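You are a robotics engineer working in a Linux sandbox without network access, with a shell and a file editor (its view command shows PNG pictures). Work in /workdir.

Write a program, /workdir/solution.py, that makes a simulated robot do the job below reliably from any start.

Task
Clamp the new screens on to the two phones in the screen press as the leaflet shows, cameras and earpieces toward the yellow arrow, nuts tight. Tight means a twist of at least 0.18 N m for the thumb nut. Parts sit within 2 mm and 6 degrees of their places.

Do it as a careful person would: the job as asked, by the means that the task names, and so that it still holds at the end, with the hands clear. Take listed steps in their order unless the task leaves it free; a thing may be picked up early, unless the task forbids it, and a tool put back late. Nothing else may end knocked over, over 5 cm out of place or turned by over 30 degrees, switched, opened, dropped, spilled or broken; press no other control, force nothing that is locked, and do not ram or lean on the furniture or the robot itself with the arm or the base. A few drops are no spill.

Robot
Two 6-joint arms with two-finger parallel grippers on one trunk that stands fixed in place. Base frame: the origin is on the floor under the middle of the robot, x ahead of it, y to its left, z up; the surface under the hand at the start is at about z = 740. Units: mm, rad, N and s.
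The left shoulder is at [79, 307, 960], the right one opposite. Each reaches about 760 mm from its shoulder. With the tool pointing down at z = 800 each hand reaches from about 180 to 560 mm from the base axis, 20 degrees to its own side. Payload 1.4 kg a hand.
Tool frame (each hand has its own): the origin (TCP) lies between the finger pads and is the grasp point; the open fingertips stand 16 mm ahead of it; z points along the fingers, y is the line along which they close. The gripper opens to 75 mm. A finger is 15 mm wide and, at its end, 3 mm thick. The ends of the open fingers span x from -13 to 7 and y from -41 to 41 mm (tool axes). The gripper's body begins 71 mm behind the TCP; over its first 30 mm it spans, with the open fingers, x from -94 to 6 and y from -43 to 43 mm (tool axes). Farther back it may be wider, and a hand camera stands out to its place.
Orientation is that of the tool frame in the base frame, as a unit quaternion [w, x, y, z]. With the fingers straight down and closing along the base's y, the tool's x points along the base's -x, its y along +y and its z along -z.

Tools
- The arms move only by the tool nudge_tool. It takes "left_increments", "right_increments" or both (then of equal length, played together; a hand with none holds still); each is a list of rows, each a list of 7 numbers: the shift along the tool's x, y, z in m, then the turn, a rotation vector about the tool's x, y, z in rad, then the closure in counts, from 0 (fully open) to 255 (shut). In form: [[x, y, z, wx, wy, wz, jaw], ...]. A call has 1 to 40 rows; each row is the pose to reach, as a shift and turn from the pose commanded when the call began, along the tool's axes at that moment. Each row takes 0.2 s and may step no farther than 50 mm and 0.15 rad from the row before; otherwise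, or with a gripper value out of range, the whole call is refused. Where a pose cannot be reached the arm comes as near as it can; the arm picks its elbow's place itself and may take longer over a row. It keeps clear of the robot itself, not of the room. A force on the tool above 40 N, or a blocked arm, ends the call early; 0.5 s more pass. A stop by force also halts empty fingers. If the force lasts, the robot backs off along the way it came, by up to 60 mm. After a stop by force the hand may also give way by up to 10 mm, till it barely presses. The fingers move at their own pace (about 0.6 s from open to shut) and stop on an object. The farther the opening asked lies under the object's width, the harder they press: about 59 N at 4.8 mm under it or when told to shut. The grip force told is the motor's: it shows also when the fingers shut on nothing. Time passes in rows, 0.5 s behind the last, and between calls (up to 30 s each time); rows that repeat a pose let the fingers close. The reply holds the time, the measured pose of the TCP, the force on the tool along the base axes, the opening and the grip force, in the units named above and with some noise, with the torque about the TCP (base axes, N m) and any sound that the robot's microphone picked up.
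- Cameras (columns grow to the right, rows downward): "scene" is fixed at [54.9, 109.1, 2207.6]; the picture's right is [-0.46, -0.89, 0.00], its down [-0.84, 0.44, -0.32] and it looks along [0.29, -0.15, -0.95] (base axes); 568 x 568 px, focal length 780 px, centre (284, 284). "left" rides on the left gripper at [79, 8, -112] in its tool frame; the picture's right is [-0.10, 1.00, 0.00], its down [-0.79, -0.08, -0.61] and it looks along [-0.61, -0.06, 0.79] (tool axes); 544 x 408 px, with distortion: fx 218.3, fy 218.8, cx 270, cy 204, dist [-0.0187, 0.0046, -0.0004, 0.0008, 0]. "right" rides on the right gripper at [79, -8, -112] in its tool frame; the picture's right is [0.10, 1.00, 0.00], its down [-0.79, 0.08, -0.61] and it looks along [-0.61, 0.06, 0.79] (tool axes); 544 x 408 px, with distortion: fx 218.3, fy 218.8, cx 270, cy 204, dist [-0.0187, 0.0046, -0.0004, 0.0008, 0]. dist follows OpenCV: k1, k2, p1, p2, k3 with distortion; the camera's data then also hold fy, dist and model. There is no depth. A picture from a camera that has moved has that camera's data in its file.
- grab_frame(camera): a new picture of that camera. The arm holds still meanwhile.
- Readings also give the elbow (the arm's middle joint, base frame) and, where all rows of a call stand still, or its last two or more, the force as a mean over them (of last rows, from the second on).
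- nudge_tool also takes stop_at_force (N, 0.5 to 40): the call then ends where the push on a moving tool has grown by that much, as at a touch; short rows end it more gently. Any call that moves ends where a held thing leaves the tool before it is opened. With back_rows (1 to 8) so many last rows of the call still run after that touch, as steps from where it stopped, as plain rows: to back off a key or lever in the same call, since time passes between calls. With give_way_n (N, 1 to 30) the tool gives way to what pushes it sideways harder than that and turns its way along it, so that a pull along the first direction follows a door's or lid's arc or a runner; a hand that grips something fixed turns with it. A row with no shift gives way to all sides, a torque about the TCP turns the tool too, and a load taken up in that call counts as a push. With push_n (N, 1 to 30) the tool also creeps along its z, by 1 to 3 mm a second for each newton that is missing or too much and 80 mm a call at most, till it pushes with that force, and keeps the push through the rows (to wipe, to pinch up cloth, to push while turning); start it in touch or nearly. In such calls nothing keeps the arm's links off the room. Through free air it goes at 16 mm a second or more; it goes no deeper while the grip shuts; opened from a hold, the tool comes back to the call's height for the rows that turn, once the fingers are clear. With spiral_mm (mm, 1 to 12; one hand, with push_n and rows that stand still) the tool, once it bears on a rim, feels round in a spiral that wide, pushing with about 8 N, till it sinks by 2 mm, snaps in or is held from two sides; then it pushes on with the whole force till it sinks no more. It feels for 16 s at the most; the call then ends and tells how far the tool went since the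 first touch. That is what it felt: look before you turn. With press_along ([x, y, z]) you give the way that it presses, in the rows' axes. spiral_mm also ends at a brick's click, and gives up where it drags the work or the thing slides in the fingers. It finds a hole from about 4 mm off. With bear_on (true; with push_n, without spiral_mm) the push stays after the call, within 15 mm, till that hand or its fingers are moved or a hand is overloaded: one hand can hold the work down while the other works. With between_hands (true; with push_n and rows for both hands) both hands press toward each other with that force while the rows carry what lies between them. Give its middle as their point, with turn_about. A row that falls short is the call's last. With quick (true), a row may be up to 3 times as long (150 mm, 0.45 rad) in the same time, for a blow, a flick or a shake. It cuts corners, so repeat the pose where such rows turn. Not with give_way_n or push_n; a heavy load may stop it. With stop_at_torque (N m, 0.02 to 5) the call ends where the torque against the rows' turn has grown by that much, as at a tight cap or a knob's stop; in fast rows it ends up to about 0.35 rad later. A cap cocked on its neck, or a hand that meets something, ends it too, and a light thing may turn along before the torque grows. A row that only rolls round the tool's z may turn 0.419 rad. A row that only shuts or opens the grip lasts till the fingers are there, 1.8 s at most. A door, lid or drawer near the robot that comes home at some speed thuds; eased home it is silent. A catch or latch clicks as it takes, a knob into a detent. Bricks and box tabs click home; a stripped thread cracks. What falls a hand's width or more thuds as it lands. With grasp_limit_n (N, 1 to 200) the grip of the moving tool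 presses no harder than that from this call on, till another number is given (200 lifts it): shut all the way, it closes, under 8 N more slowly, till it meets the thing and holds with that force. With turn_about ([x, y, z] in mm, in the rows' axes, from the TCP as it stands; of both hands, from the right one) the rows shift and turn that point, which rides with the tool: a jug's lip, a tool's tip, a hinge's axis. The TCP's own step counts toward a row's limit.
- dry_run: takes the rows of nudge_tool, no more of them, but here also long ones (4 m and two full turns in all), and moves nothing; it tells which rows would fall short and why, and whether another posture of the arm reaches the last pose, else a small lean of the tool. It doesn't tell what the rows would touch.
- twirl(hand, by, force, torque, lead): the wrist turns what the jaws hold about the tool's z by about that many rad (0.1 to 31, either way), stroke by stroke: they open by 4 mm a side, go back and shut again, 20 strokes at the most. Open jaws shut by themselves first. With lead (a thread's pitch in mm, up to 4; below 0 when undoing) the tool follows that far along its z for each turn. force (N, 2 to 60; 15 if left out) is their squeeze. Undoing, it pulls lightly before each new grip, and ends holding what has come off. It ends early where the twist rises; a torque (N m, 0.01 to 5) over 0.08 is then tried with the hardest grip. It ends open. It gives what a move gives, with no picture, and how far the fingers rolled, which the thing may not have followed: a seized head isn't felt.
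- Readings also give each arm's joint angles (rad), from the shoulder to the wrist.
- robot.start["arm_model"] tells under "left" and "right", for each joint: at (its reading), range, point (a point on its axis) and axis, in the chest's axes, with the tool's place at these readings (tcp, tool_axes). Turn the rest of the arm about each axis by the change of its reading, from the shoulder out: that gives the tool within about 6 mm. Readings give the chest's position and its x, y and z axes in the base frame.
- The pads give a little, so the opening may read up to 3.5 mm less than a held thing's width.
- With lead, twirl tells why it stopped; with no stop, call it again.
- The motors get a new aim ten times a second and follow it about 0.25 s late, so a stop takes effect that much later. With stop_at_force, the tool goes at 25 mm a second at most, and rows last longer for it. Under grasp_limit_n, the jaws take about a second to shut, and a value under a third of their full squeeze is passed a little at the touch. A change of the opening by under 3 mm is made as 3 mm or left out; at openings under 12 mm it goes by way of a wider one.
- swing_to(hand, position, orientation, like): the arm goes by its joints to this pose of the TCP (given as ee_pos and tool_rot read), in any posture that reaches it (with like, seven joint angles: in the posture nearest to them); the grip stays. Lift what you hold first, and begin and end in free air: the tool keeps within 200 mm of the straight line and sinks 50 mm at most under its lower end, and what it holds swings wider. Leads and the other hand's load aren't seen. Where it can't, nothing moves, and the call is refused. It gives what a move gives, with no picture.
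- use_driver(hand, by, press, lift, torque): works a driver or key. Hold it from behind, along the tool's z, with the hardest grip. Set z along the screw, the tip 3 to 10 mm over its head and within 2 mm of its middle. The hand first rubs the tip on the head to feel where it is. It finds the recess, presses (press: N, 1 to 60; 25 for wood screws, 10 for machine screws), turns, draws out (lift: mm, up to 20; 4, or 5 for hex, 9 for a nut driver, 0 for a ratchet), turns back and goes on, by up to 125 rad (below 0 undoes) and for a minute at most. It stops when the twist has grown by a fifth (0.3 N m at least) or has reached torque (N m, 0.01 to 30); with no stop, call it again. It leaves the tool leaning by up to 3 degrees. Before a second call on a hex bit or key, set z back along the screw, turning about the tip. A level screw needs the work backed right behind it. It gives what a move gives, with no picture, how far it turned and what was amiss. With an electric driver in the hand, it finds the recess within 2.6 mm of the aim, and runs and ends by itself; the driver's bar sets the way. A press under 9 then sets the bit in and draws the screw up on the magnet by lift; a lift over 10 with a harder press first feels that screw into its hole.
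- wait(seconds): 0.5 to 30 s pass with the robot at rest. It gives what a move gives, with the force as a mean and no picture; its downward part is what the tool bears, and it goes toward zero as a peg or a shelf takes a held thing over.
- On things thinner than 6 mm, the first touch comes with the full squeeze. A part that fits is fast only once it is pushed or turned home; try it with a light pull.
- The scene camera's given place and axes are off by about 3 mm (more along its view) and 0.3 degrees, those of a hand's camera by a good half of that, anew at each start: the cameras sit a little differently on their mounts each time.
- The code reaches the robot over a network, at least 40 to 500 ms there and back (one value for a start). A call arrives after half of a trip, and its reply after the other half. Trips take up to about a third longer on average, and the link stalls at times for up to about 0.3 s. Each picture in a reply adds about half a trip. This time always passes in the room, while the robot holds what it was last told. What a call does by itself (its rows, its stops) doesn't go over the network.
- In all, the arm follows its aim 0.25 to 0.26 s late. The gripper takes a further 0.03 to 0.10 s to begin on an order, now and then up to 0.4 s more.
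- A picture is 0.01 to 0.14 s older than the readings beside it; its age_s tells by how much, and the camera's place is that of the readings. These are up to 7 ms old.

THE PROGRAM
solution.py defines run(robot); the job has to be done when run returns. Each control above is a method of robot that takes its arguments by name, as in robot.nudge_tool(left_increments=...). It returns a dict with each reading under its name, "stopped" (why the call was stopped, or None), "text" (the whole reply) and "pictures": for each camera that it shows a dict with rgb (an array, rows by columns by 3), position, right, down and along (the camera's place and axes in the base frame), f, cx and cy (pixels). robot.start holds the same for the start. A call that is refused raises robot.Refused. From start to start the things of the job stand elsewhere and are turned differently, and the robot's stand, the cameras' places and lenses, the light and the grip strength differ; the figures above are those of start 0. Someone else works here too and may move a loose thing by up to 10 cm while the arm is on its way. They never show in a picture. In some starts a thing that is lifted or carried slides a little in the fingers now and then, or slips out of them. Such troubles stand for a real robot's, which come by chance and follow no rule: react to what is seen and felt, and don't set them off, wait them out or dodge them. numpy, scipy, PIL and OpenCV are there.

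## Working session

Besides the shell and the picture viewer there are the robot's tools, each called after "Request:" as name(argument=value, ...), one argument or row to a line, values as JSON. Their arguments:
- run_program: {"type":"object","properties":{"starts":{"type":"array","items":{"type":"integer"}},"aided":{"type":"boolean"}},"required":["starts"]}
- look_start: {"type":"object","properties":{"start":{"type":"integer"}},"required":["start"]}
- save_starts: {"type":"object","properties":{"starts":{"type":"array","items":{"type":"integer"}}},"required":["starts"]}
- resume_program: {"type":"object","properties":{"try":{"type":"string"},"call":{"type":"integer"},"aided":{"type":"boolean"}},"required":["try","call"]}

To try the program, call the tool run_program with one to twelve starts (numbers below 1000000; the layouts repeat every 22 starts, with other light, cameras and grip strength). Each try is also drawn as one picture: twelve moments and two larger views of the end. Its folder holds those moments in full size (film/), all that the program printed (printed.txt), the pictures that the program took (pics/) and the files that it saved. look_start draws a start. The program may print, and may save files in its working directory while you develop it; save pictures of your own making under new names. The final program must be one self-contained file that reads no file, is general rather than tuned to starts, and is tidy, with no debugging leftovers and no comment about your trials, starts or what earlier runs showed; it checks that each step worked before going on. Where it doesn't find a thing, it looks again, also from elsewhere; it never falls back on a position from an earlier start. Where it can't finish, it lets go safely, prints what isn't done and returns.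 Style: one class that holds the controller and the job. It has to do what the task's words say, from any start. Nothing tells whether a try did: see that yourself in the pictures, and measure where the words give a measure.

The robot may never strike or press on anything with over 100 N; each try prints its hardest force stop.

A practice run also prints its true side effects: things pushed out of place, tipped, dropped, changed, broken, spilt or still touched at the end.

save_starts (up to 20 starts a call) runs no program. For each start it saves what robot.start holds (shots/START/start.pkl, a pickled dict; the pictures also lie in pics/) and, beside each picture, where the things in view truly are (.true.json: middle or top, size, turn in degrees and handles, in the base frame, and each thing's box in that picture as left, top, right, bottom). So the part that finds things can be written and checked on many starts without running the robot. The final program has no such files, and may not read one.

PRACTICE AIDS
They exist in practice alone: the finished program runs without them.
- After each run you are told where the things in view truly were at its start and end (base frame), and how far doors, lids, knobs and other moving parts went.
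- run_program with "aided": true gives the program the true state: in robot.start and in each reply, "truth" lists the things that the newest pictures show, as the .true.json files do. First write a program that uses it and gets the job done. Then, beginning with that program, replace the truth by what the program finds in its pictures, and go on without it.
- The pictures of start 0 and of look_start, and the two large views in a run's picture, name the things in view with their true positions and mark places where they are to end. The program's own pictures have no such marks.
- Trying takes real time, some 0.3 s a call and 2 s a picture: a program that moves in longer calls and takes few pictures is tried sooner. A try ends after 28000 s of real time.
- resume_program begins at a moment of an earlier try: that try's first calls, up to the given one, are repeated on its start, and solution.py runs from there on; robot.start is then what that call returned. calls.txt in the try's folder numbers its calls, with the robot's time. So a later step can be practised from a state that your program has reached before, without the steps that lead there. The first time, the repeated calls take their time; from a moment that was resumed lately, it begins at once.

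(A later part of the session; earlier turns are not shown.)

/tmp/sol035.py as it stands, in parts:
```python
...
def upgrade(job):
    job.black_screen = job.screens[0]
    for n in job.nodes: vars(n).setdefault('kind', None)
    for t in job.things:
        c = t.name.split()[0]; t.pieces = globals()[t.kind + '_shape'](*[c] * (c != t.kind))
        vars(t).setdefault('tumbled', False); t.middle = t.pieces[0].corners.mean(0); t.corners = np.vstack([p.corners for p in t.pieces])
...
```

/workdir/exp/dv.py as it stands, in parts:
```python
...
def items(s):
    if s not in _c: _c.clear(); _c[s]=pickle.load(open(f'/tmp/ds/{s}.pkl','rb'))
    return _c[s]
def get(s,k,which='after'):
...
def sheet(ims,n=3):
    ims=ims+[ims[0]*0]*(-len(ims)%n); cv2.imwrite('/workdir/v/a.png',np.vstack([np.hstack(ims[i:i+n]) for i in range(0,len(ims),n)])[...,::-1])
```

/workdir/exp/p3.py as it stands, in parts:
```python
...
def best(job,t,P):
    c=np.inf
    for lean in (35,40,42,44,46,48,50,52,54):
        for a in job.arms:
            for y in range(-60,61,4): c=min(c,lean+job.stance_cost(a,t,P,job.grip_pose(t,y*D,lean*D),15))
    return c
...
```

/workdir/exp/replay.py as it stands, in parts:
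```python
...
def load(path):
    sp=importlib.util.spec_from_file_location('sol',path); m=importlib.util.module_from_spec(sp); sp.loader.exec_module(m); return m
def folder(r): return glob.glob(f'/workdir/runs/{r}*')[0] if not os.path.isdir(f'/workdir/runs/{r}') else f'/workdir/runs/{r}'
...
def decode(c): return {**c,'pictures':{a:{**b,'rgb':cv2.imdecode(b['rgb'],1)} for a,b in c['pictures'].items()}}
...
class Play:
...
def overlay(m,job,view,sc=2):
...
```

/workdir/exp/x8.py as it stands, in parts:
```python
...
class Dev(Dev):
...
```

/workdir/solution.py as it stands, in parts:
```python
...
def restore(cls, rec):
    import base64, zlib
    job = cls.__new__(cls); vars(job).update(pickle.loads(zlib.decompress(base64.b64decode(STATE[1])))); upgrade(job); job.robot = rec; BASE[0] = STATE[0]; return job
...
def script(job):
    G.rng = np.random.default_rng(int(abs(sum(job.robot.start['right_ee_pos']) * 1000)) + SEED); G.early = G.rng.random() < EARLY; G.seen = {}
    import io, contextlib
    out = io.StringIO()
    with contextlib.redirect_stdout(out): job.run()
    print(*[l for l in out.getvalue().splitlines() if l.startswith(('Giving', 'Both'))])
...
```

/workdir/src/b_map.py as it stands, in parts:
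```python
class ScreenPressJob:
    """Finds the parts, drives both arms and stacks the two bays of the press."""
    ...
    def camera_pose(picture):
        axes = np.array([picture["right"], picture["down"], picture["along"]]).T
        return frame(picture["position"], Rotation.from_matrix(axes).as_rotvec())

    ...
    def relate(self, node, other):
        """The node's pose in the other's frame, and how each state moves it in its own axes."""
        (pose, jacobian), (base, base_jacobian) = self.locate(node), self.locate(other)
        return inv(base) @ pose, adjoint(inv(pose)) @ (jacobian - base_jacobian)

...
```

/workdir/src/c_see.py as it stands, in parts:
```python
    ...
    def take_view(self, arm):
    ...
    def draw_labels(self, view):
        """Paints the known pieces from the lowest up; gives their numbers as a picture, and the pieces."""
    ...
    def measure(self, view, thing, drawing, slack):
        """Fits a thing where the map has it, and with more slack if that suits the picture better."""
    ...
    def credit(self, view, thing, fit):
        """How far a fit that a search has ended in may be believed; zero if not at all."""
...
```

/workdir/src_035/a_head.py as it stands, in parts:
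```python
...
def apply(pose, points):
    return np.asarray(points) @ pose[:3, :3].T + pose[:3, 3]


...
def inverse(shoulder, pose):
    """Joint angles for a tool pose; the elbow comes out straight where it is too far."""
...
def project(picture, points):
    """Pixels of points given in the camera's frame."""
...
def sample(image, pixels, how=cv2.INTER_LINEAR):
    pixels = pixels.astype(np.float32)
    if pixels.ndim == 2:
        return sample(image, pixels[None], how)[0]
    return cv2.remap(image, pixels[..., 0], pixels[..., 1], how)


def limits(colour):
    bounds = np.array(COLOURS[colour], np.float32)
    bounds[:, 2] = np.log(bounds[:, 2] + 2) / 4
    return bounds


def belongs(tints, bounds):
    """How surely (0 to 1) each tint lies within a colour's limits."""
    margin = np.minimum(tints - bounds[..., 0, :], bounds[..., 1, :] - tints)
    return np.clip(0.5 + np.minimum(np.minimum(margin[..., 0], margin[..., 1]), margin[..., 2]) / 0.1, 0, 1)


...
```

View /workdir/v/a.png

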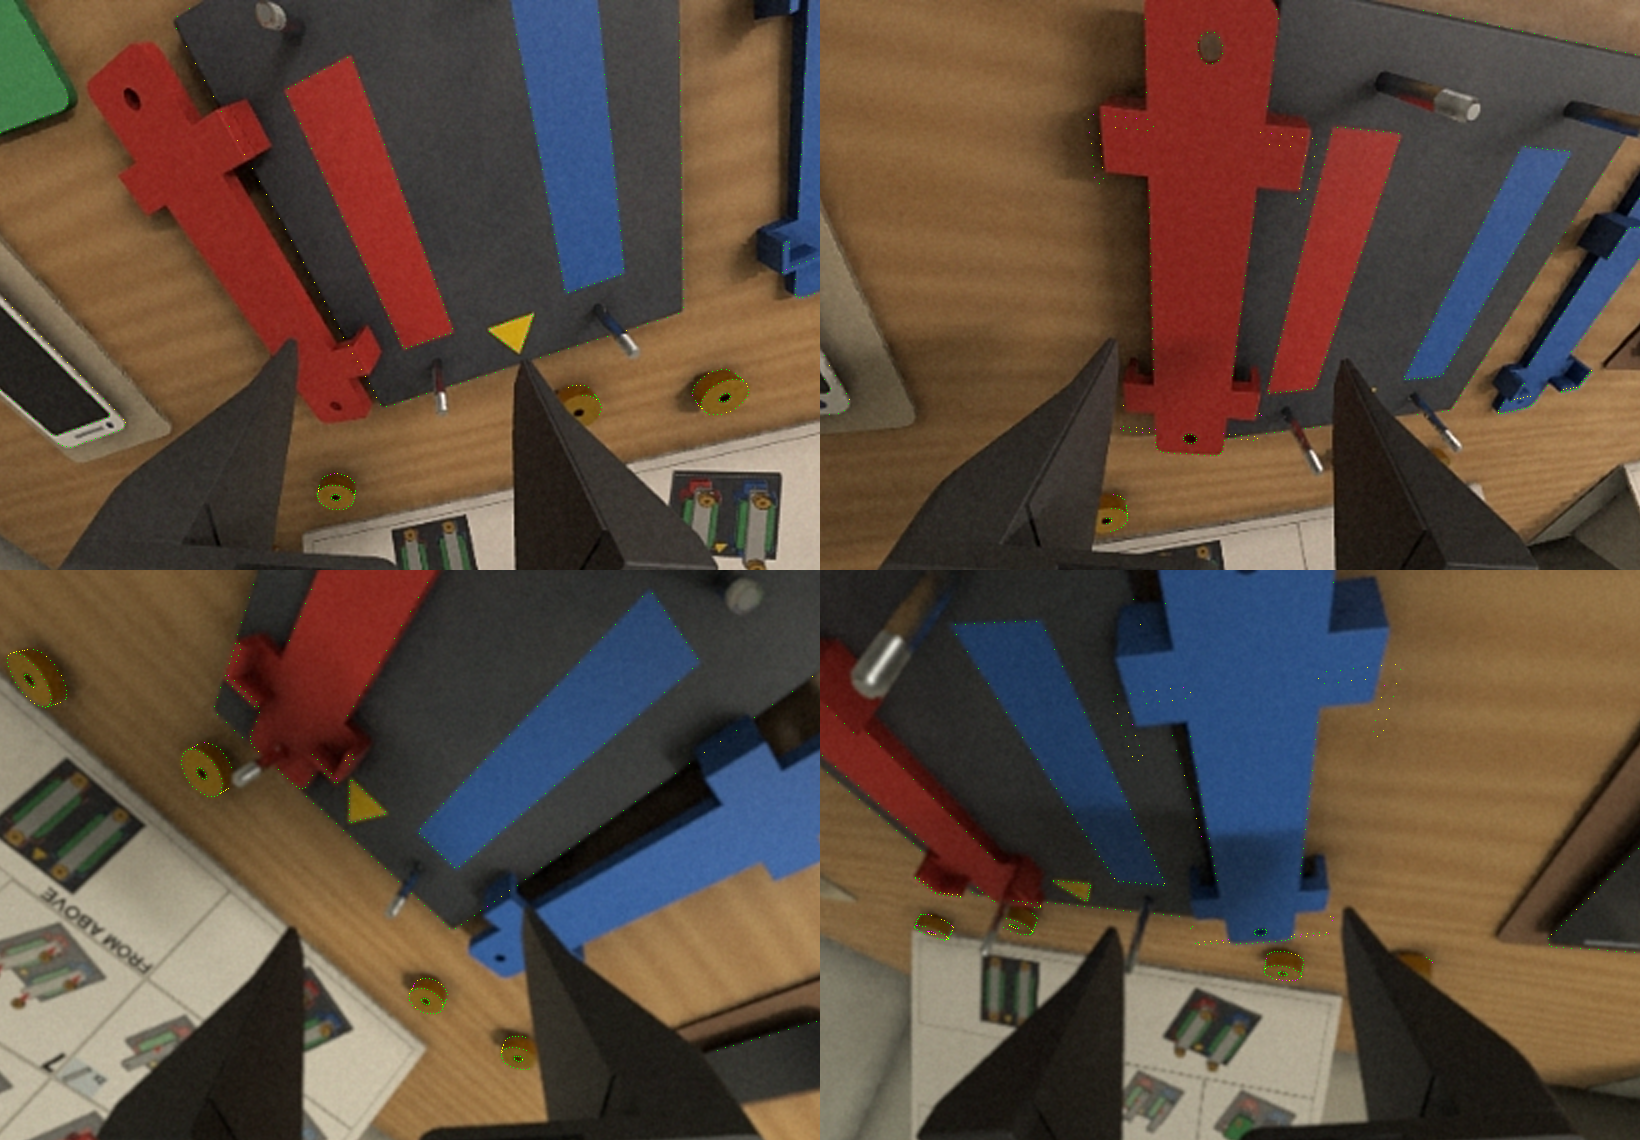

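```bash
cd /workdir && cat exp/dv.py; grep -n "def upgrade" -A14 exp/dev.py; python3 - <<'E'
import glob,re,os
for f in sorted(glob.glob('runs/0[23]*/dev.txt')):
    L=open(f).read().splitlines(); picked=set(); calls=[]
    for l in L:
        m=re.match(r'\[(\d+)\] PICK (\w+ mould)',l)
        if m: picked.add(m[2])
        m=re.match(r'\[(\d+)\] +cand (\w+ mould)',l)
        if m and (m[2] in picked) and int(m[1]) not in calls: calls.append(int(m[1]))
    if calls: print(f.split('/')[1],calls[:14],len(calls))
E
```

```text
import sys; sys.path.insert(0,'/workdir/exp')
from replay import *
m=load('/workdir/solution.py'); D=m.DEG
_c={}
def items(s):
    if s not in _c: _c.clear(); _c[s]=pickle.load(open(f'/tmp/ds/{s}.pkl','rb'))
    return _c[s]
def get(s,k,which='after'):
    it=k if isinstance(k,dict) else [i for i in items(s) if i['k']==k][0]
    job=m.Dev.__new__(m.Dev); vars(job).update(pickle.loads(it[which])); pic=decode(it['pic'])
    m.upgrade(job); job.robot=m.SimpleNamespace(log=[],grab_frame=lambda **k:pic)
    for n in job.nodes: vars(n).setdefault('kind',None)
    for a in job.arms:
        if not hasattr(a,'foot'): a.foot=a.tool.parent=job.add_node(None,m.frame(a.shoulder),np.zeros(6)); job.berth=5
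    for t in job.things:
        for p in t.pieces: p.corners=np.array([(x,y,z) for x,y in p.outline for z in (p.bottom,p.top)])
    for t in job.nuts: t.pieces=m.nut_shape()
    for t in job.screens: t.pieces=m.screen_shape(t.name.split()[0])
    arm=[a for a in job.arms if a.name==it['arm']][0]; nj=job.note_joints; job.note_joints=lambda *a:None; view=job.take_view(arm); del job.note_joints
    first=[job.nodes[n] for n in it['first']]
    return job,view,[t for t in first if t.kind!='press'][0],first
def crop(job,view,t,sc=4,size=(150,110),gamma=.6,draw=True):
    M=job.relate(t,view.arm.camera)[0]; P=t.pieces[0].points; uv=m.project(view.picture,m.apply(M,P))
    im=(255*(view.picture['rgb']/255.)**gamma).astype(np.uint8); im=cv2.resize(im,None,fx=sc,fy=sc,interpolation=cv2.INTER_CUBIC)
    if draw:
        for col,Q in(((0,255,0),uv),((255,0,255),m.project(view.picture,m.apply(M,P*(1,1,0))))):
            for x,y in np.round((Q+.5)*sc-.5).astype(int): im[y:y+2,x:x+2]=col
    c=((uv.min(0)+uv.max(0))/2*sc).astype(int); w,h=np.array(size)*sc//2
    return np.pad(im,((h,h),(w,w),(0,0)))[c[1]:c[1]+2*h,c[0]:c[0]+2*w]
def sheet(ims,n=3):
    ims=ims+[ims[0]*0]*(-len(ims)%n); cv2.imwrite('/workdir/v/a.png',np.vstack([np.hstack(ims[i:i+n]) for i in range(0,len(ims),n)])[...,::-1])
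48:def upgrade(job):
49-    job.black_screen = job.screens[0]
50-    for n in job.nodes: vars(n).setdefault('kind', None)
51-    for t in job.things:
52-        c = t.name.split()[0]; t.pieces = globals()[t.kind + '_shape'](*[c] * (c != t.kind))
53-        vars(t).setdefault('tumbled', False); t.middle = t.pieces[0].corners.mean(0); t.corners = np.vstack([p.corners for p in t.pieces])
54-def restore(cls, rec):
55-    import base64, zlib
56-    job = cls.__new__(cls); vars(job).update(pickle.loads(zlib.decompress(base64.b64decode(STATE[1])))); upgrade(job); job.robot = rec; BASE[0] = STATE[0]; return job
57-STATE = None
58-def devrun(robot, script):
59-    rec = Recorder(robot); job = restore(Dev, rec) if STATE else Dev(rec); t0 = time.time()
60-    try: script(job)
61-    except Exception: job.say(traceback.format_exc()); print(traceback.format_exc().splitlines()[-1])
62-    open('dev.txt', 'w').write('\n'.join(job.lines) + '\n')
026_start30 [27] 1
026_start34 [20, 22, 70] 3
026_start36 [76] 1
026_start43 [53, 55] 2
027_start36 [20] 1
031_start46 [50] 1
031_start56 [29, 31, 33, 35, 37, 39, 41, 43, 45, 47, 49, 51, 56, 58] 24
031_start58 [36] 1
032_start56 [20] 1
034_start11 [27, 60] 2
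034_start13 [27, 65, 67, 69, 71, 74, 77, 80, 82, 99] 10
034_start15 [29, 31, 328] 3
034_start6 [20, 30, 32, 34, 36, 38, 52] 7
034_start9 [27, 29, 31, 33, 35, 37, 41, 61] 8
035_start41 [27] 1
035_start74 [29, 70] 2
035_start78 [20] 1
035_start80 [29, 32] 2
037_start0 [27, 29, 31, 33, 35, 37, 39, 41, 89] 9
037_start11 [52] 1
037_start13 [27, 66] 2
037_start3 [27] 1
037_start6 [25] 1
037_start7 [25, 27, 31, 33, 49] 5
037_start9 [57, 59, 102, 137, 139, 141, 143, 145, 151] 9
039_start0 [29] 1
039_start1 [25, 67, 69, 83] 4
039_start10 [27, 33] 2
039_start14 [29] 1
039_start17 [29, 66, 68, 343, 345, 348, 350, 353, 355, 358, 360, 363, 365] 13
039_start2 [27] 1
039_start20 [21] 1
039_start21 [31, 73, 75, 77, 79, 81, 84, 86, 88, 90, 96, 98, 100, 102] 114
039_start4 [20] 1
039_start5 [27, 29, 31] 3
```

```bash
cd /workdir && mkdir -p /tmp/ms && cat > exp/mcache.py <<'E'
"""mcache.py RUN last: cache the searches for lost moulds, and the sightings that follow"""
from dv import *
import io,contextlib
run=sys.argv[1]; o=load(folder(run)+'/solution.py'); o.checkpoint=lambda j:None; rb=Play(run,int(sys.argv[2])); S=[]
def snap(s,view,t,what): S.append((len(rb.log),pickle.dumps({k:v for k,v in vars(s).items() if k not in('robot','view','lines')}),view.arm.name,t.number,rb.all[len(rb.log)-1][2],what))
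class J(o.Dev):
    def search(s,view,t):
        if t.kind=='mould' and t.last is not None: snap(s,view,t,'search'); J.fresh=t.number
        super().search(view,t)
    def track(s,view,first=()):
        for t in first:
            if t.number==J.fresh and t is not view.arm.held: snap(s,view,t,'sight'); J.fresh=None
        super().track(view,first)
J.fresh=None
try:
    with contextlib.redirect_stdout(io.StringIO()): o.script(o.restore(J,rb) if o.STATE else J(rb))
except End: pass
pickle.dump(S,open(f'/tmp/ms/{run}.pkl','wb')); print(run,[(s[0],s[5][1]) for s in S])
E
time (printf "%s\n" "034_start11 64" "034_start13 103" "034_start15 35" "034_start6 56" "034_start9 65" "035_start41 31" "035_start74 74" "035_start78 24" "035_start80 36" "037_start0 93" "037_start11 56" "037_start13 70" "037_start3 31" "037_start6 29" "037_start7 53" "037_start9 155" "039_start0 33" "039_start1 87" "039_start10 37" "039_start14 33" "039_start17 350" "039_start2 31" "039_start20 25" "039_start21 100" "039_start4 24" "039_start5 35" | OMP_NUM_THREADS=1 xargs -P2 -L1 python3 exp/mcache.py 2>&1 | tr -d "'() " | cut -c1-150)
```

```text
034_start11[27,e,29,i,60,e,63,i]
034_start15[29,e,31,e,33,i]
034_start13[27,e,29,i,65,e,67,e,69,e,71,e,74,e,77,e,80,e,82,e,85,i,99,e,101,i]
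034_start6[20,e,22,i,30,e,32,e,34,e,36,e,38,e,40,i,52,e,54,i]
035_start41[27,e,29,i]
034_start9[27,e,29,e,31,e,33,e,35,e,37,e,39,e,41,e,43,i,61,e,63,i]
035_start74[29,e,31,i,70,e]
035_start78[20,e,22,i]
035_start80[29,e,32,e,34,i]
037_start11[52,e,55,i]
037_start13[27,e,29,i,66,e,68,i]
037_start3[27,e,29,i]
037_start6[25,e,27,i]
037_start0[27,e,29,e,31,e,33,e,35,e,37,e,39,e,41,e,43,i,89,e,91,i]
037_start7[25,e,27,e,29,e,31,e,33,e,35,i,49,e,51,i]
039_start0[29,e,31,i]
039_start1[25,e,27,i,67,e,69,e,71,i,83,e,85,i]
037_start9[57,e,59,e,61,i,102,e,104,i,137,e,139,e,141,e,143,e,145,e,147,e,149,e,151,e,153,i]
039_start10[27,e,33,e,35,i]
039_start14[29,e,31,i]
039_start2[27,e,29,i]
039_start20[21,e,23,i]
039_start21[31,e,33,i,73,e,75,e,77,e,79,e,81,e,84,e,86,e,88,e,90,e,93,i,96,e,98,e,100,e]
039_start4[20,e,22,i]
039_start5[27,e,29,e,31,e,33,i]
039_start17[29,e,31,i,66,e,68,e,70,i,343,e,345,e,348,e,350,e]
real	7m49.063s
user	14m38.177s
sys	0m2.930s
```

```bash
cd /workdir && cat > exp/mfeat.py <<'E'
from dv import *
import time
def mk(s):
    k,st,an,n,pic,what=s
    job=m.Dev.__new__(m.Dev); vars(job).update(pickle.loads(st)); job.lines=[]; m.upgrade(job); job.robot=m.SimpleNamespace(log=[],grab_frame=lambda **k:decode(pic)); job.note_joints=lambda *a:None
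    return job,job.take_view([a for a in job.arms if a.name==an][0]),job.nodes[n]
def feats(job,view,t):
    labels,order=job.draw_labels(view)
    own=np.array([False]+[o is t for o,_,_ in order])[labels]; col=t.pieces[0].colour
    same=np.array([False]+[p.colour==col for o,p,_ in order])[labels]
    ring=(cv2.dilate(own.astype(np.uint8),np.ones((15,15)))>0)&~own&~same&(view.free>0); own&=view.free>0
    like=m.belongs(view.tints,m.limits(col)); a=like[own].sum()
    return a/(own.sum()+1), like[ring].sum()/(own.sum()+1)
if __name__=='__main__':
  run=sys.argv[1]; R=[]
  for s in pickle.load(open(f'/tmp/ms/{run}.pkl','rb')):
    if s[5]!='search': continue
    job,view,t=mk(s); C=[]
    def dbg(w,t,p,f):
        if f and f.quality>0.55: C.append(dict(pose=t.local.copy(),q=f.quality,cl=f.clarity,sh=f.share,st=f.strain,tum=t.tumbled,cr=job.credit(view,t,f),f=feats(job,view,t),d=np.linalg.norm((t.local-t.last)[:2,3])))
    job.debug=dbg; t0=time.time(); job.search(view,t); R.append((s[0],C,time.time()-t0))
  pickle.dump(R,open(f'/tmp/ms/{run}.res','wb'))
E
cat > exp/mshow.py <<'E'
import pickle,glob,numpy as np,sys
for f in sorted(glob.glob('/tmp/ms/*.res')):
    for k,C,dt in pickle.load(open(f,'rb')):
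        b={}
        for c in sorted(C,key=lambda c:c['q']+c['f'][0]-c['f'][1]):
            if c['sh']>.5 and c['st']<30 and c['q']>.62: b[int(np.arccos(c['pose'][2,2])*57.3//60)]=c
        if b: print(f[8:-4].replace('_start','_'),k,f'{dt:.0f}s',*['%3d:q%.0f c%.0f s%.0f h%.0f%s'%(np.arccos(c['pose'][2,2])*57.3,c['q']*100,c['f'][0]*100,c['f'][1]*100,c['sh']*10,'*'*bool(c['cr']>0 and c['cr']>max(x['cr'] for x in C)-.04)) for c in sorted(b.values(),key=lambda c:-(c['q']+c['f'][0]-c['f'][1]))],sep=' ')
E
time (ls /tmp/ms/*.pkl | xargs -n1 basename | sed 's/.pkl//' | OMP_NUM_THREADS=1 xargs -P2 -L1 python3 exp/mfeat.py); python3 exp/mshow.py
```

```text
034_11 27 8s   0:q100 c98 s2 h8* 178:q96 c97 s4 h9  96:q69 c70 s0 h5
034_11 60 4s   0:q86 c95 s3 h7* 176:q82 c95 s5 h8  89:q83 c100 s43 h5
034_13 27 4s   0:q97 c99 s3 h8* 178:q92 c98 s5 h8
034_13 65 6s 170:q86 c74 s7 h6  82:q70 c83 s13 h5
034_13 67 7s  90:q74 c87 s1 h9
034_13 69 5s 172:q65 c63 s4 h6  95:q62 c49 s10 h6
034_13 71 6s  90:q68 c88 s1 h8  44:q62 c71 s1 h10 164:q67 c55 s6 h9
034_13 74 7s  90:q79 c99 s10 h8 168:q64 c46 s5 h9
034_13 77 6s  89:q67 c81 s1 h10  38:q64 c68 s5 h10
034_13 80 4s  90:q79 c88 s3 h10 165:q63 c72 s13 h6
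034_13 82 7s  90:q85 c97 s4 h10*
034_13 99 4s   0:q94 c93 s0 h9* 178:q94 c93 s2 h10
034_15 29 8s  14:q92 c99 s3 h8* 175:q79 c95 s5 h8  90:q70 c92 s0 h5
034_15 31 6s  14:q94 c99 s4 h8* 169:q86 c98 s6 h8
034_6 20 4s   0:q96 c97 s2 h9* 179:q87 c98 s5 h9
034_6 32 7s 177:q62 c79 s3 h9  91:q73 c78 s15 h8
034_6 36 7s  52:q78 c94 s6 h10 170:q74 c91 s3 h10  80:q69 c98 s15 h10
034_6 38 8s  59:q84 c94 s5 h10  94:q80 c98 s28 h9 175:q73 c90 s16 h9
034_6 52 5s   2:q96 c98 s3 h9* 178:q94 c98 s6 h9
034_9 27 7s 177:q73 c76 s9 h6  87:q62 c87 s16 h6
034_9 29 6s 163:q65 c76 s19 h10
034_9 31 6s 175:q80 c77 s7 h5
034_9 33 6s 106:q77 c87 s7 h9 162:q78 c80 s11 h9  49:q68 c79 s6 h9
034_9 35 6s 166:q78 c81 s13 h7  88:q73 c95 s37 h6
034_9 41 7s  73:q94 c90 s1 h10*  58:q77 c83 s6 h9 170:q66 c79 s16 h8
034_9 61 6s   0:q98 c98 s3 h6 178:q94 c98 s7 h6  92:q64 c95 s66 h6
035_41 27 7s  13:q92 c99 s4 h9* 172:q83 c97 s7 h9  96:q70 c72 s0 h5
035_74 29 6s   0:q94 c98 s2 h9* 177:q92 c97 s5 h8
035_74 70 5s   0:q95 c89 s0 h10* 179:q73 c88 s3 h10
035_78 20 4s   0:q98 c98 s3 h10* 177:q80 c97 s7 h10
035_80 29 7s  14:q94 c98 s3 h9* 169:q88 c95 s7 h9  89:q66 c95 s56 h5
035_80 32 6s  14:q96 c98 s4 h9* 167:q92 c97 s7 h9
037_0 27 7s  87:q81 c98 s26 h5 174:q79 c81 s9 h6
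037_0 29 7s 165:q65 c76 s19 h9
037_0 31 6s  76:q67 c97 s15 h9 176:q75 c71 s7 h7
037_0 33 7s  88:q70 c96 s25 h10  49:q69 c78 s6 h9
037_0 35 4s  74:q84 c98 s11 h5  52:q64 c86 s15 h6 171:q64 c76 s9 h6
037_0 37 5s 166:q78 c82 s12 h5  46:q68 c82 s9 h5  85:q65 c79 s26 h5
037_0 41 7s  72:q80 c88 s0 h10*  58:q69 c73 s1 h10 161:q69 c56 s12 h9
037_0 89 4s   0:q97 c98 s3 h7* 178:q90 c97 s5 h7
037_11 52 5s   0:q90 c95 s1 h8* 173:q83 c96 s3 h6  78:q66 c97 s28 h5
037_13 27 5s   0:q98 c99 s3 h8 174:q91 c99 s6 h9  80:q62 c93 s36 h6
037_13 66 4s  20:q79 c93 s1 h8* 161:q72 c93 s7 h8
037_3 27 6s   0:q96 c98 s2 h8* 173:q88 c93 s7 h8  94:q65 c72 s41 h6
037_6 25 7s  12:q95 c99 s3 h8* 173:q87 c97 s6 h8
037_7 25 6s  88:q81 c99 s26 h5 172:q77 c78 s8 h7
037_7 27 6s 168:q75 c75 s12 h9
037_7 31 5s 172:q63 c80 s11 h9  87:q62 c79 s29 h6
037_7 33 7s  89:q85 c91 s1 h10* 173:q81 c75 s4 h9
037_7 49 6s   0:q98 c98 s4 h8* 176:q92 c97 s7 h8  92:q64 c96 s59 h6
037_9 59 3s  90:q81 c84 s0 h10*
037_9 102 4s   0:q96 c95 s1 h9* 179:q93 c95 s3 h9
037_9 137 4s 177:q76 c89 s15 h5
037_9 141 3s 175:q77 c69 s3 h5
037_9 143 5s 165:q73 c68 s18 h8
037_9 145 5s 152:q62 c54 s5 h9
037_9 151 3s   0:q92 c88 s2 h9*
039_0 29 7s   0:q93 c98 s2 h8* 174:q86 c93 s8 h8  95:q69 c71 s0 h5
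039_1 25 5s 179:q94 c96 s3 h10   0:q91 c94 s1 h10*  92:q66 c95 s40 h5
039_1 67 7s 168:q81 c72 s9 h6  98:q72 c79 s14 h6
039_1 69 6s  89:q90 c94 s3 h10*
039_1 83 4s   0:q97 c98 s2 h10* 178:q93 c98 s5 h10  94:q65 c74 s57 h8
039_10 27 4s   0:q84 c97 s0 h6 175:q67 c94 s9 h6
039_10 33 6s   0:q96 c97 s3 h7* 179:q89 c98 s5 h8  92:q62 c95 s54 h5
039_14 29 6s   0:q96 c98 s2 h9* 178:q88 c97 s5 h9  94:q63 c15 s0 h5
039_17 29 7s   0:q98 c98 s2 h8* 178:q85 c97 s5 h8
039_17 66 6s 168:q81 c94 s2 h5  11:q74 c89 s3 h6
039_17 68 6s 167:q88 c93 s1 h8  13:q83 c89 s5 h8*
039_17 343 5s 178:q86 c93 s1 h5   0:q73 c91 s2 h5
039_17 345 5s 178:q87 c93 s0 h8*
039_17 348 5s 179:q90 c94 s1 h5   0:q70 c90 s1 h5
039_17 350 5s 179:q87 c94 s1 h7*   1:q64 c92 s1 h8
039_2 27 7s  12:q93 c98 s2 h9* 174:q87 c95 s5 h9  84:q65 c94 s0 h5
039_20 21 5s   0:q99 c94 s0 h6* 177:q96 c94 s2 h6
039_21 31 7s   0:q94 c98 s3 h6 177:q89 c97 s6 h6
039_21 75 5s  90:q71 c83 s0 h10
039_21 77 6s  83:q82 c92 s20 h5 167:q80 c73 s8 h5
039_21 86 6s  89:q76 c93 s2 h7
039_21 88 7s  91:q82 c95 s2 h6 173:q70 c74 s11 h6  46:q69 c83 s25 h8
039_21 90 6s  89:q90 c97 s6 h6* 159:q68 c89 s3 h5  37:q68 c75 s16 h6
039_21 100 5s  89:q74 c92 s2 h6 162:q86 c77 s10 h7
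039_4 20 5s   0:q97 c97 s3 h6* 177:q91 c97 s6 h6  91:q65 c96 s57 h6
039_5 27 7s 179:q85 c98 s4 h6
039_5 29 6s 168:q84 c98 s2 h7   9:q69 c95 s3 h7
039_5 31 6s 163:q89 c98 s3 h9*  16:q73 c95 s7 h8*
real	4m46.949s
user	9m13.942s
sys	0m1.927s
```

```bash
cd /workdir && cat > exp/msee.py <<'E'
"""msee.py RUN:call ...: overlay after a cached search or sighting"""
from mfeat import *
ims=[]
for a in sys.argv[1:]:
    run,c=a.split(':')
    for s in pickle.load(open(f'/tmp/ms/{run}.pkl','rb')):
        if str(s[0]) in c.split(','):
            job,view,t=mk(s); job.debug=lambda *a:None
            if s[5]=='search': job.search(view,t)
            else:
                f=job.measure(view,t,job.draw_labels(view),job.FREE_SLACK); print(f and (f.quality,f.share,f.strain,f.step)); m.ScreenPressJob.track(job,view,[t]); print('tracked',t.number in view.fits)
            print(s[0],t.found,job.relate(t,job.press)[0][:3].round(2).tolist())
            ims.append(overlay(m,job,view,2)[:570,130:950])
sheet(ims,2)
E
python3 exp/msee.py 039_start21:90,93
```

```text
90 True [[-1.0, -0.0, -0.04, 4.68], [-0.04, -0.0, 1.0, 62.29], [-0.0, 1.0, 0.0, 36.26]]
(np.float64(0.45061728395061723), np.float64(0.8663793103448276), np.float64(12.125423659031345), array([-0.9,  4.2,  8.2, -0. ,  0. , -0.1]))
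tracked False
93 True [[-1.0, -0.0, -0.04, 4.95], [-0.04, -0.0, 1.0, 62.24], [-0.0, 1.0, 0.0, 36.22]]
```

View /workdir/v/a.png

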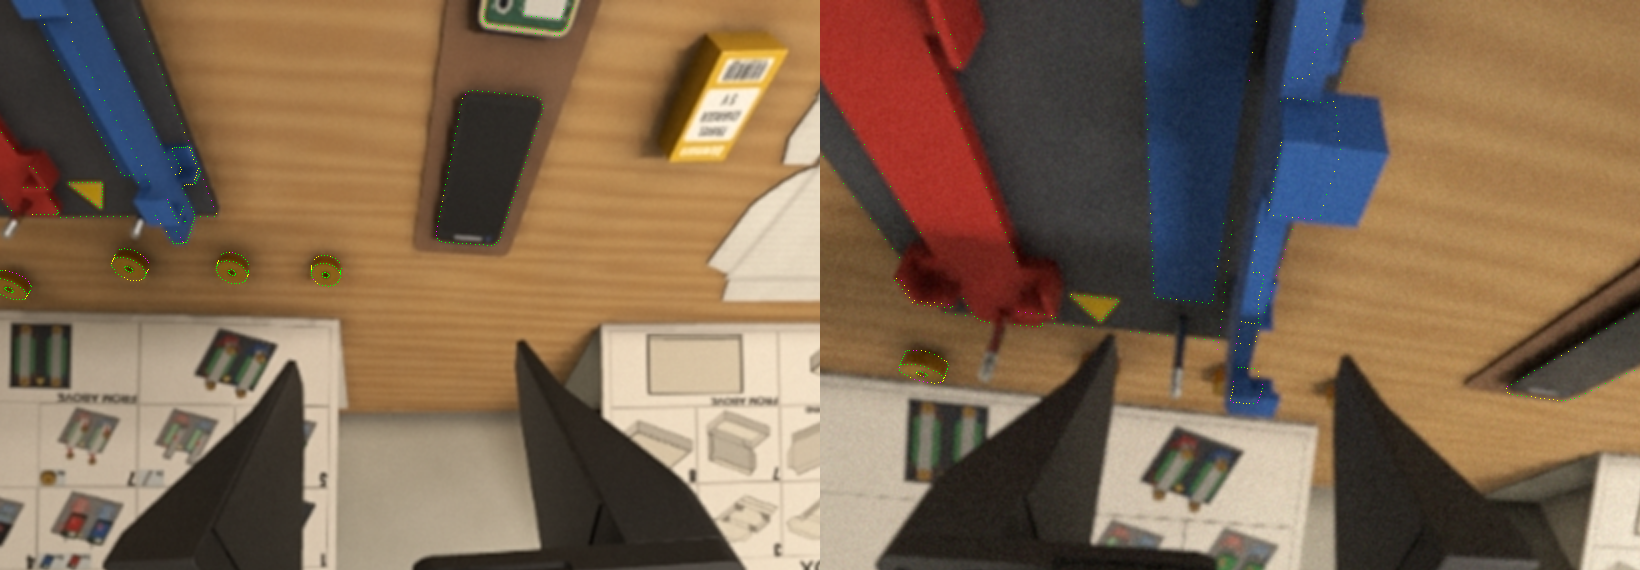

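```bash
cd /workdir && ls /tmp/ds | tr '\n' ' '; cat > exp/riser2.py <<'E'
from dv import *
ims=[]
for f in sorted(glob.glob('/tmp/ds/*.pkl'))[:12]:
    s=f[8:-4]; best={}
    for it in items(s)[::2]:
        job=m.Dev.__new__(m.Dev); vars(job).update(pickle.loads(it['after'])); arm=[a for a in job.arms if a.name==it['arm']][0]
        for t in job.phones+job.screens:
            if t.parent is job.table or not hasattr(t,'home'): continue
            M=job.relate(job.table,arm.camera)[0]@t.home; p=M[:3,3]
            if t.home[2,3]>9 and p[2]>50 and abs(p[0]/p[2])<.8 and -.7<p[1]/p[2]<-.25 and arm.held is None:
                c=np.linalg.norm(p)
                if c<best.get('c',400): best=dict(c=c,M=M,it=it)
    if best:
        pic=decode(best['it']['pic'])['pictures'][best['it']['arm']]
        g=np.stack(np.meshgrid(np.arange(-100,100,.5),np.arange(60,-60,-.5),0),-1)[:,:,0]
        im=m.sample(pic['rgb'],m.project(pic,m.apply(best['M'],g))); im=np.clip(im*1.4,0,255).astype(np.uint8)
        for a,b in((48,16.5),(76,45)): cv2.rectangle(im,(int(200-2*a),int(120-2*b)),(int(200+2*a),int(120+2*b)),(0,255,0),1)
        ims.append(im)
print(len(ims)); sheet(ims,4)
E
python3 exp/riser2.py
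```

```text
23.pkl 27.pkl 28.pkl 29.pkl 30.pkl 34.pkl 36.pkl 38.pkl 42.pkl 43.pkl 45.pkl 46.pkl 49.pkl 52.pkl 54.pkl 58.pkl 61.pkl 64.pkl 65.pkl g46.pkl g52.pkl g54.pkl g56.pkl g66.pkl g69.pkl g70.pkl g73.pkl g75.pkl g77.pkl n38.pkl n58.pkl n64.pkl n65.pkl 1
```

View /workdir/v/a.png

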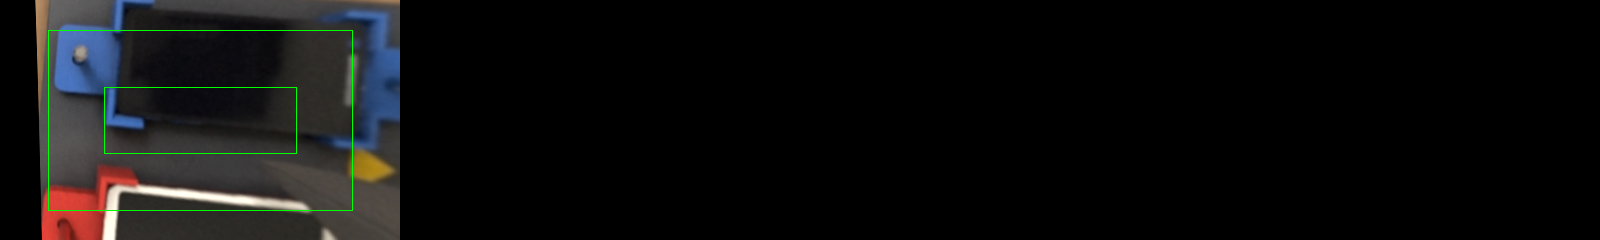

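```bash
cd /workdir && cat > exp/riser2.py <<'E'
from dv import *
import re
ims=[]
for f in sorted(glob.glob('runs/035_*')):
    run=f[5:]; cks=sorted(int(re.findall(r'ck(\d+)',x)[0]) for x in glob.glob(f+'/ck*.pkl')); rb=Play(run,10**6)
    j0=pickle.load(open(f'{f}/ck{cks[0]}.pkl','rb')); homes=[t.local for t in j0['phones']]
    for c in cks:
        d=pickle.load(open(f'{f}/ck{c}.pkl','rb'))
        if all(t.done for t in d['phones']): break
    job=m.Dev.__new__(m.Dev); vars(job).update(d); best={}
    homes=[min(job.spots,key=lambda s:np.linalg.norm((s-h)[:3,3])) for h in homes]
    for k in range(c,min(c+160,len(rb.all))):
        if rb.all[k][0]!='grab_frame': continue
        an=rb.all[k][1]['camera']; arm=[a for a in job.arms if a.name==an][0]; pic=rb.all[k][2]['pictures'][an]
        arm.joints=m.inverse(arm.shoulder,job.camera_pose(pic)@m.inv(np.mean(arm.mounts,0)))
        for h in homes:
            M=job.relate(job.table,arm.camera)[0]@h; p=M[:3,3]
            if p[2]>50 and abs(p[0]/p[2])<.9 and -.62<p[1]/p[2]<-.15 and np.linalg.norm(p)<best.get('c',450): best=dict(c=np.linalg.norm(p),M=M,k=k,an=an)
    if best:
        pic=decode(rb.all[best['k']][2])['pictures'][best['an']]
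        g=np.stack(np.meshgrid(np.arange(-100,100,.5),np.arange(60,-60,-.5),0),-1)[:,:,0]
        im=m.sample(pic['rgb'],m.project(pic,m.apply(best['M'],g))); im=np.clip(im*1.4,0,255).astype(np.uint8); e=m.inv(best['M'])[:3,3]
        for a,b,z in((48,16.5,0),(76,45,-8)):
            for sx in(1,-1):
                for sy in (1,-1):
                    q=e+(np.array([a*sx,b*sy,z])-e)*e[2]/(e[2]-z); cv2.circle(im,(int(200+2*q[0]),int(120-2*q[1])),2,(0,255,0),-1)
        ims.append(im)
print(len(ims)); sheet(ims,4)
E
python3 exp/riser2.py
```

```text
4
```

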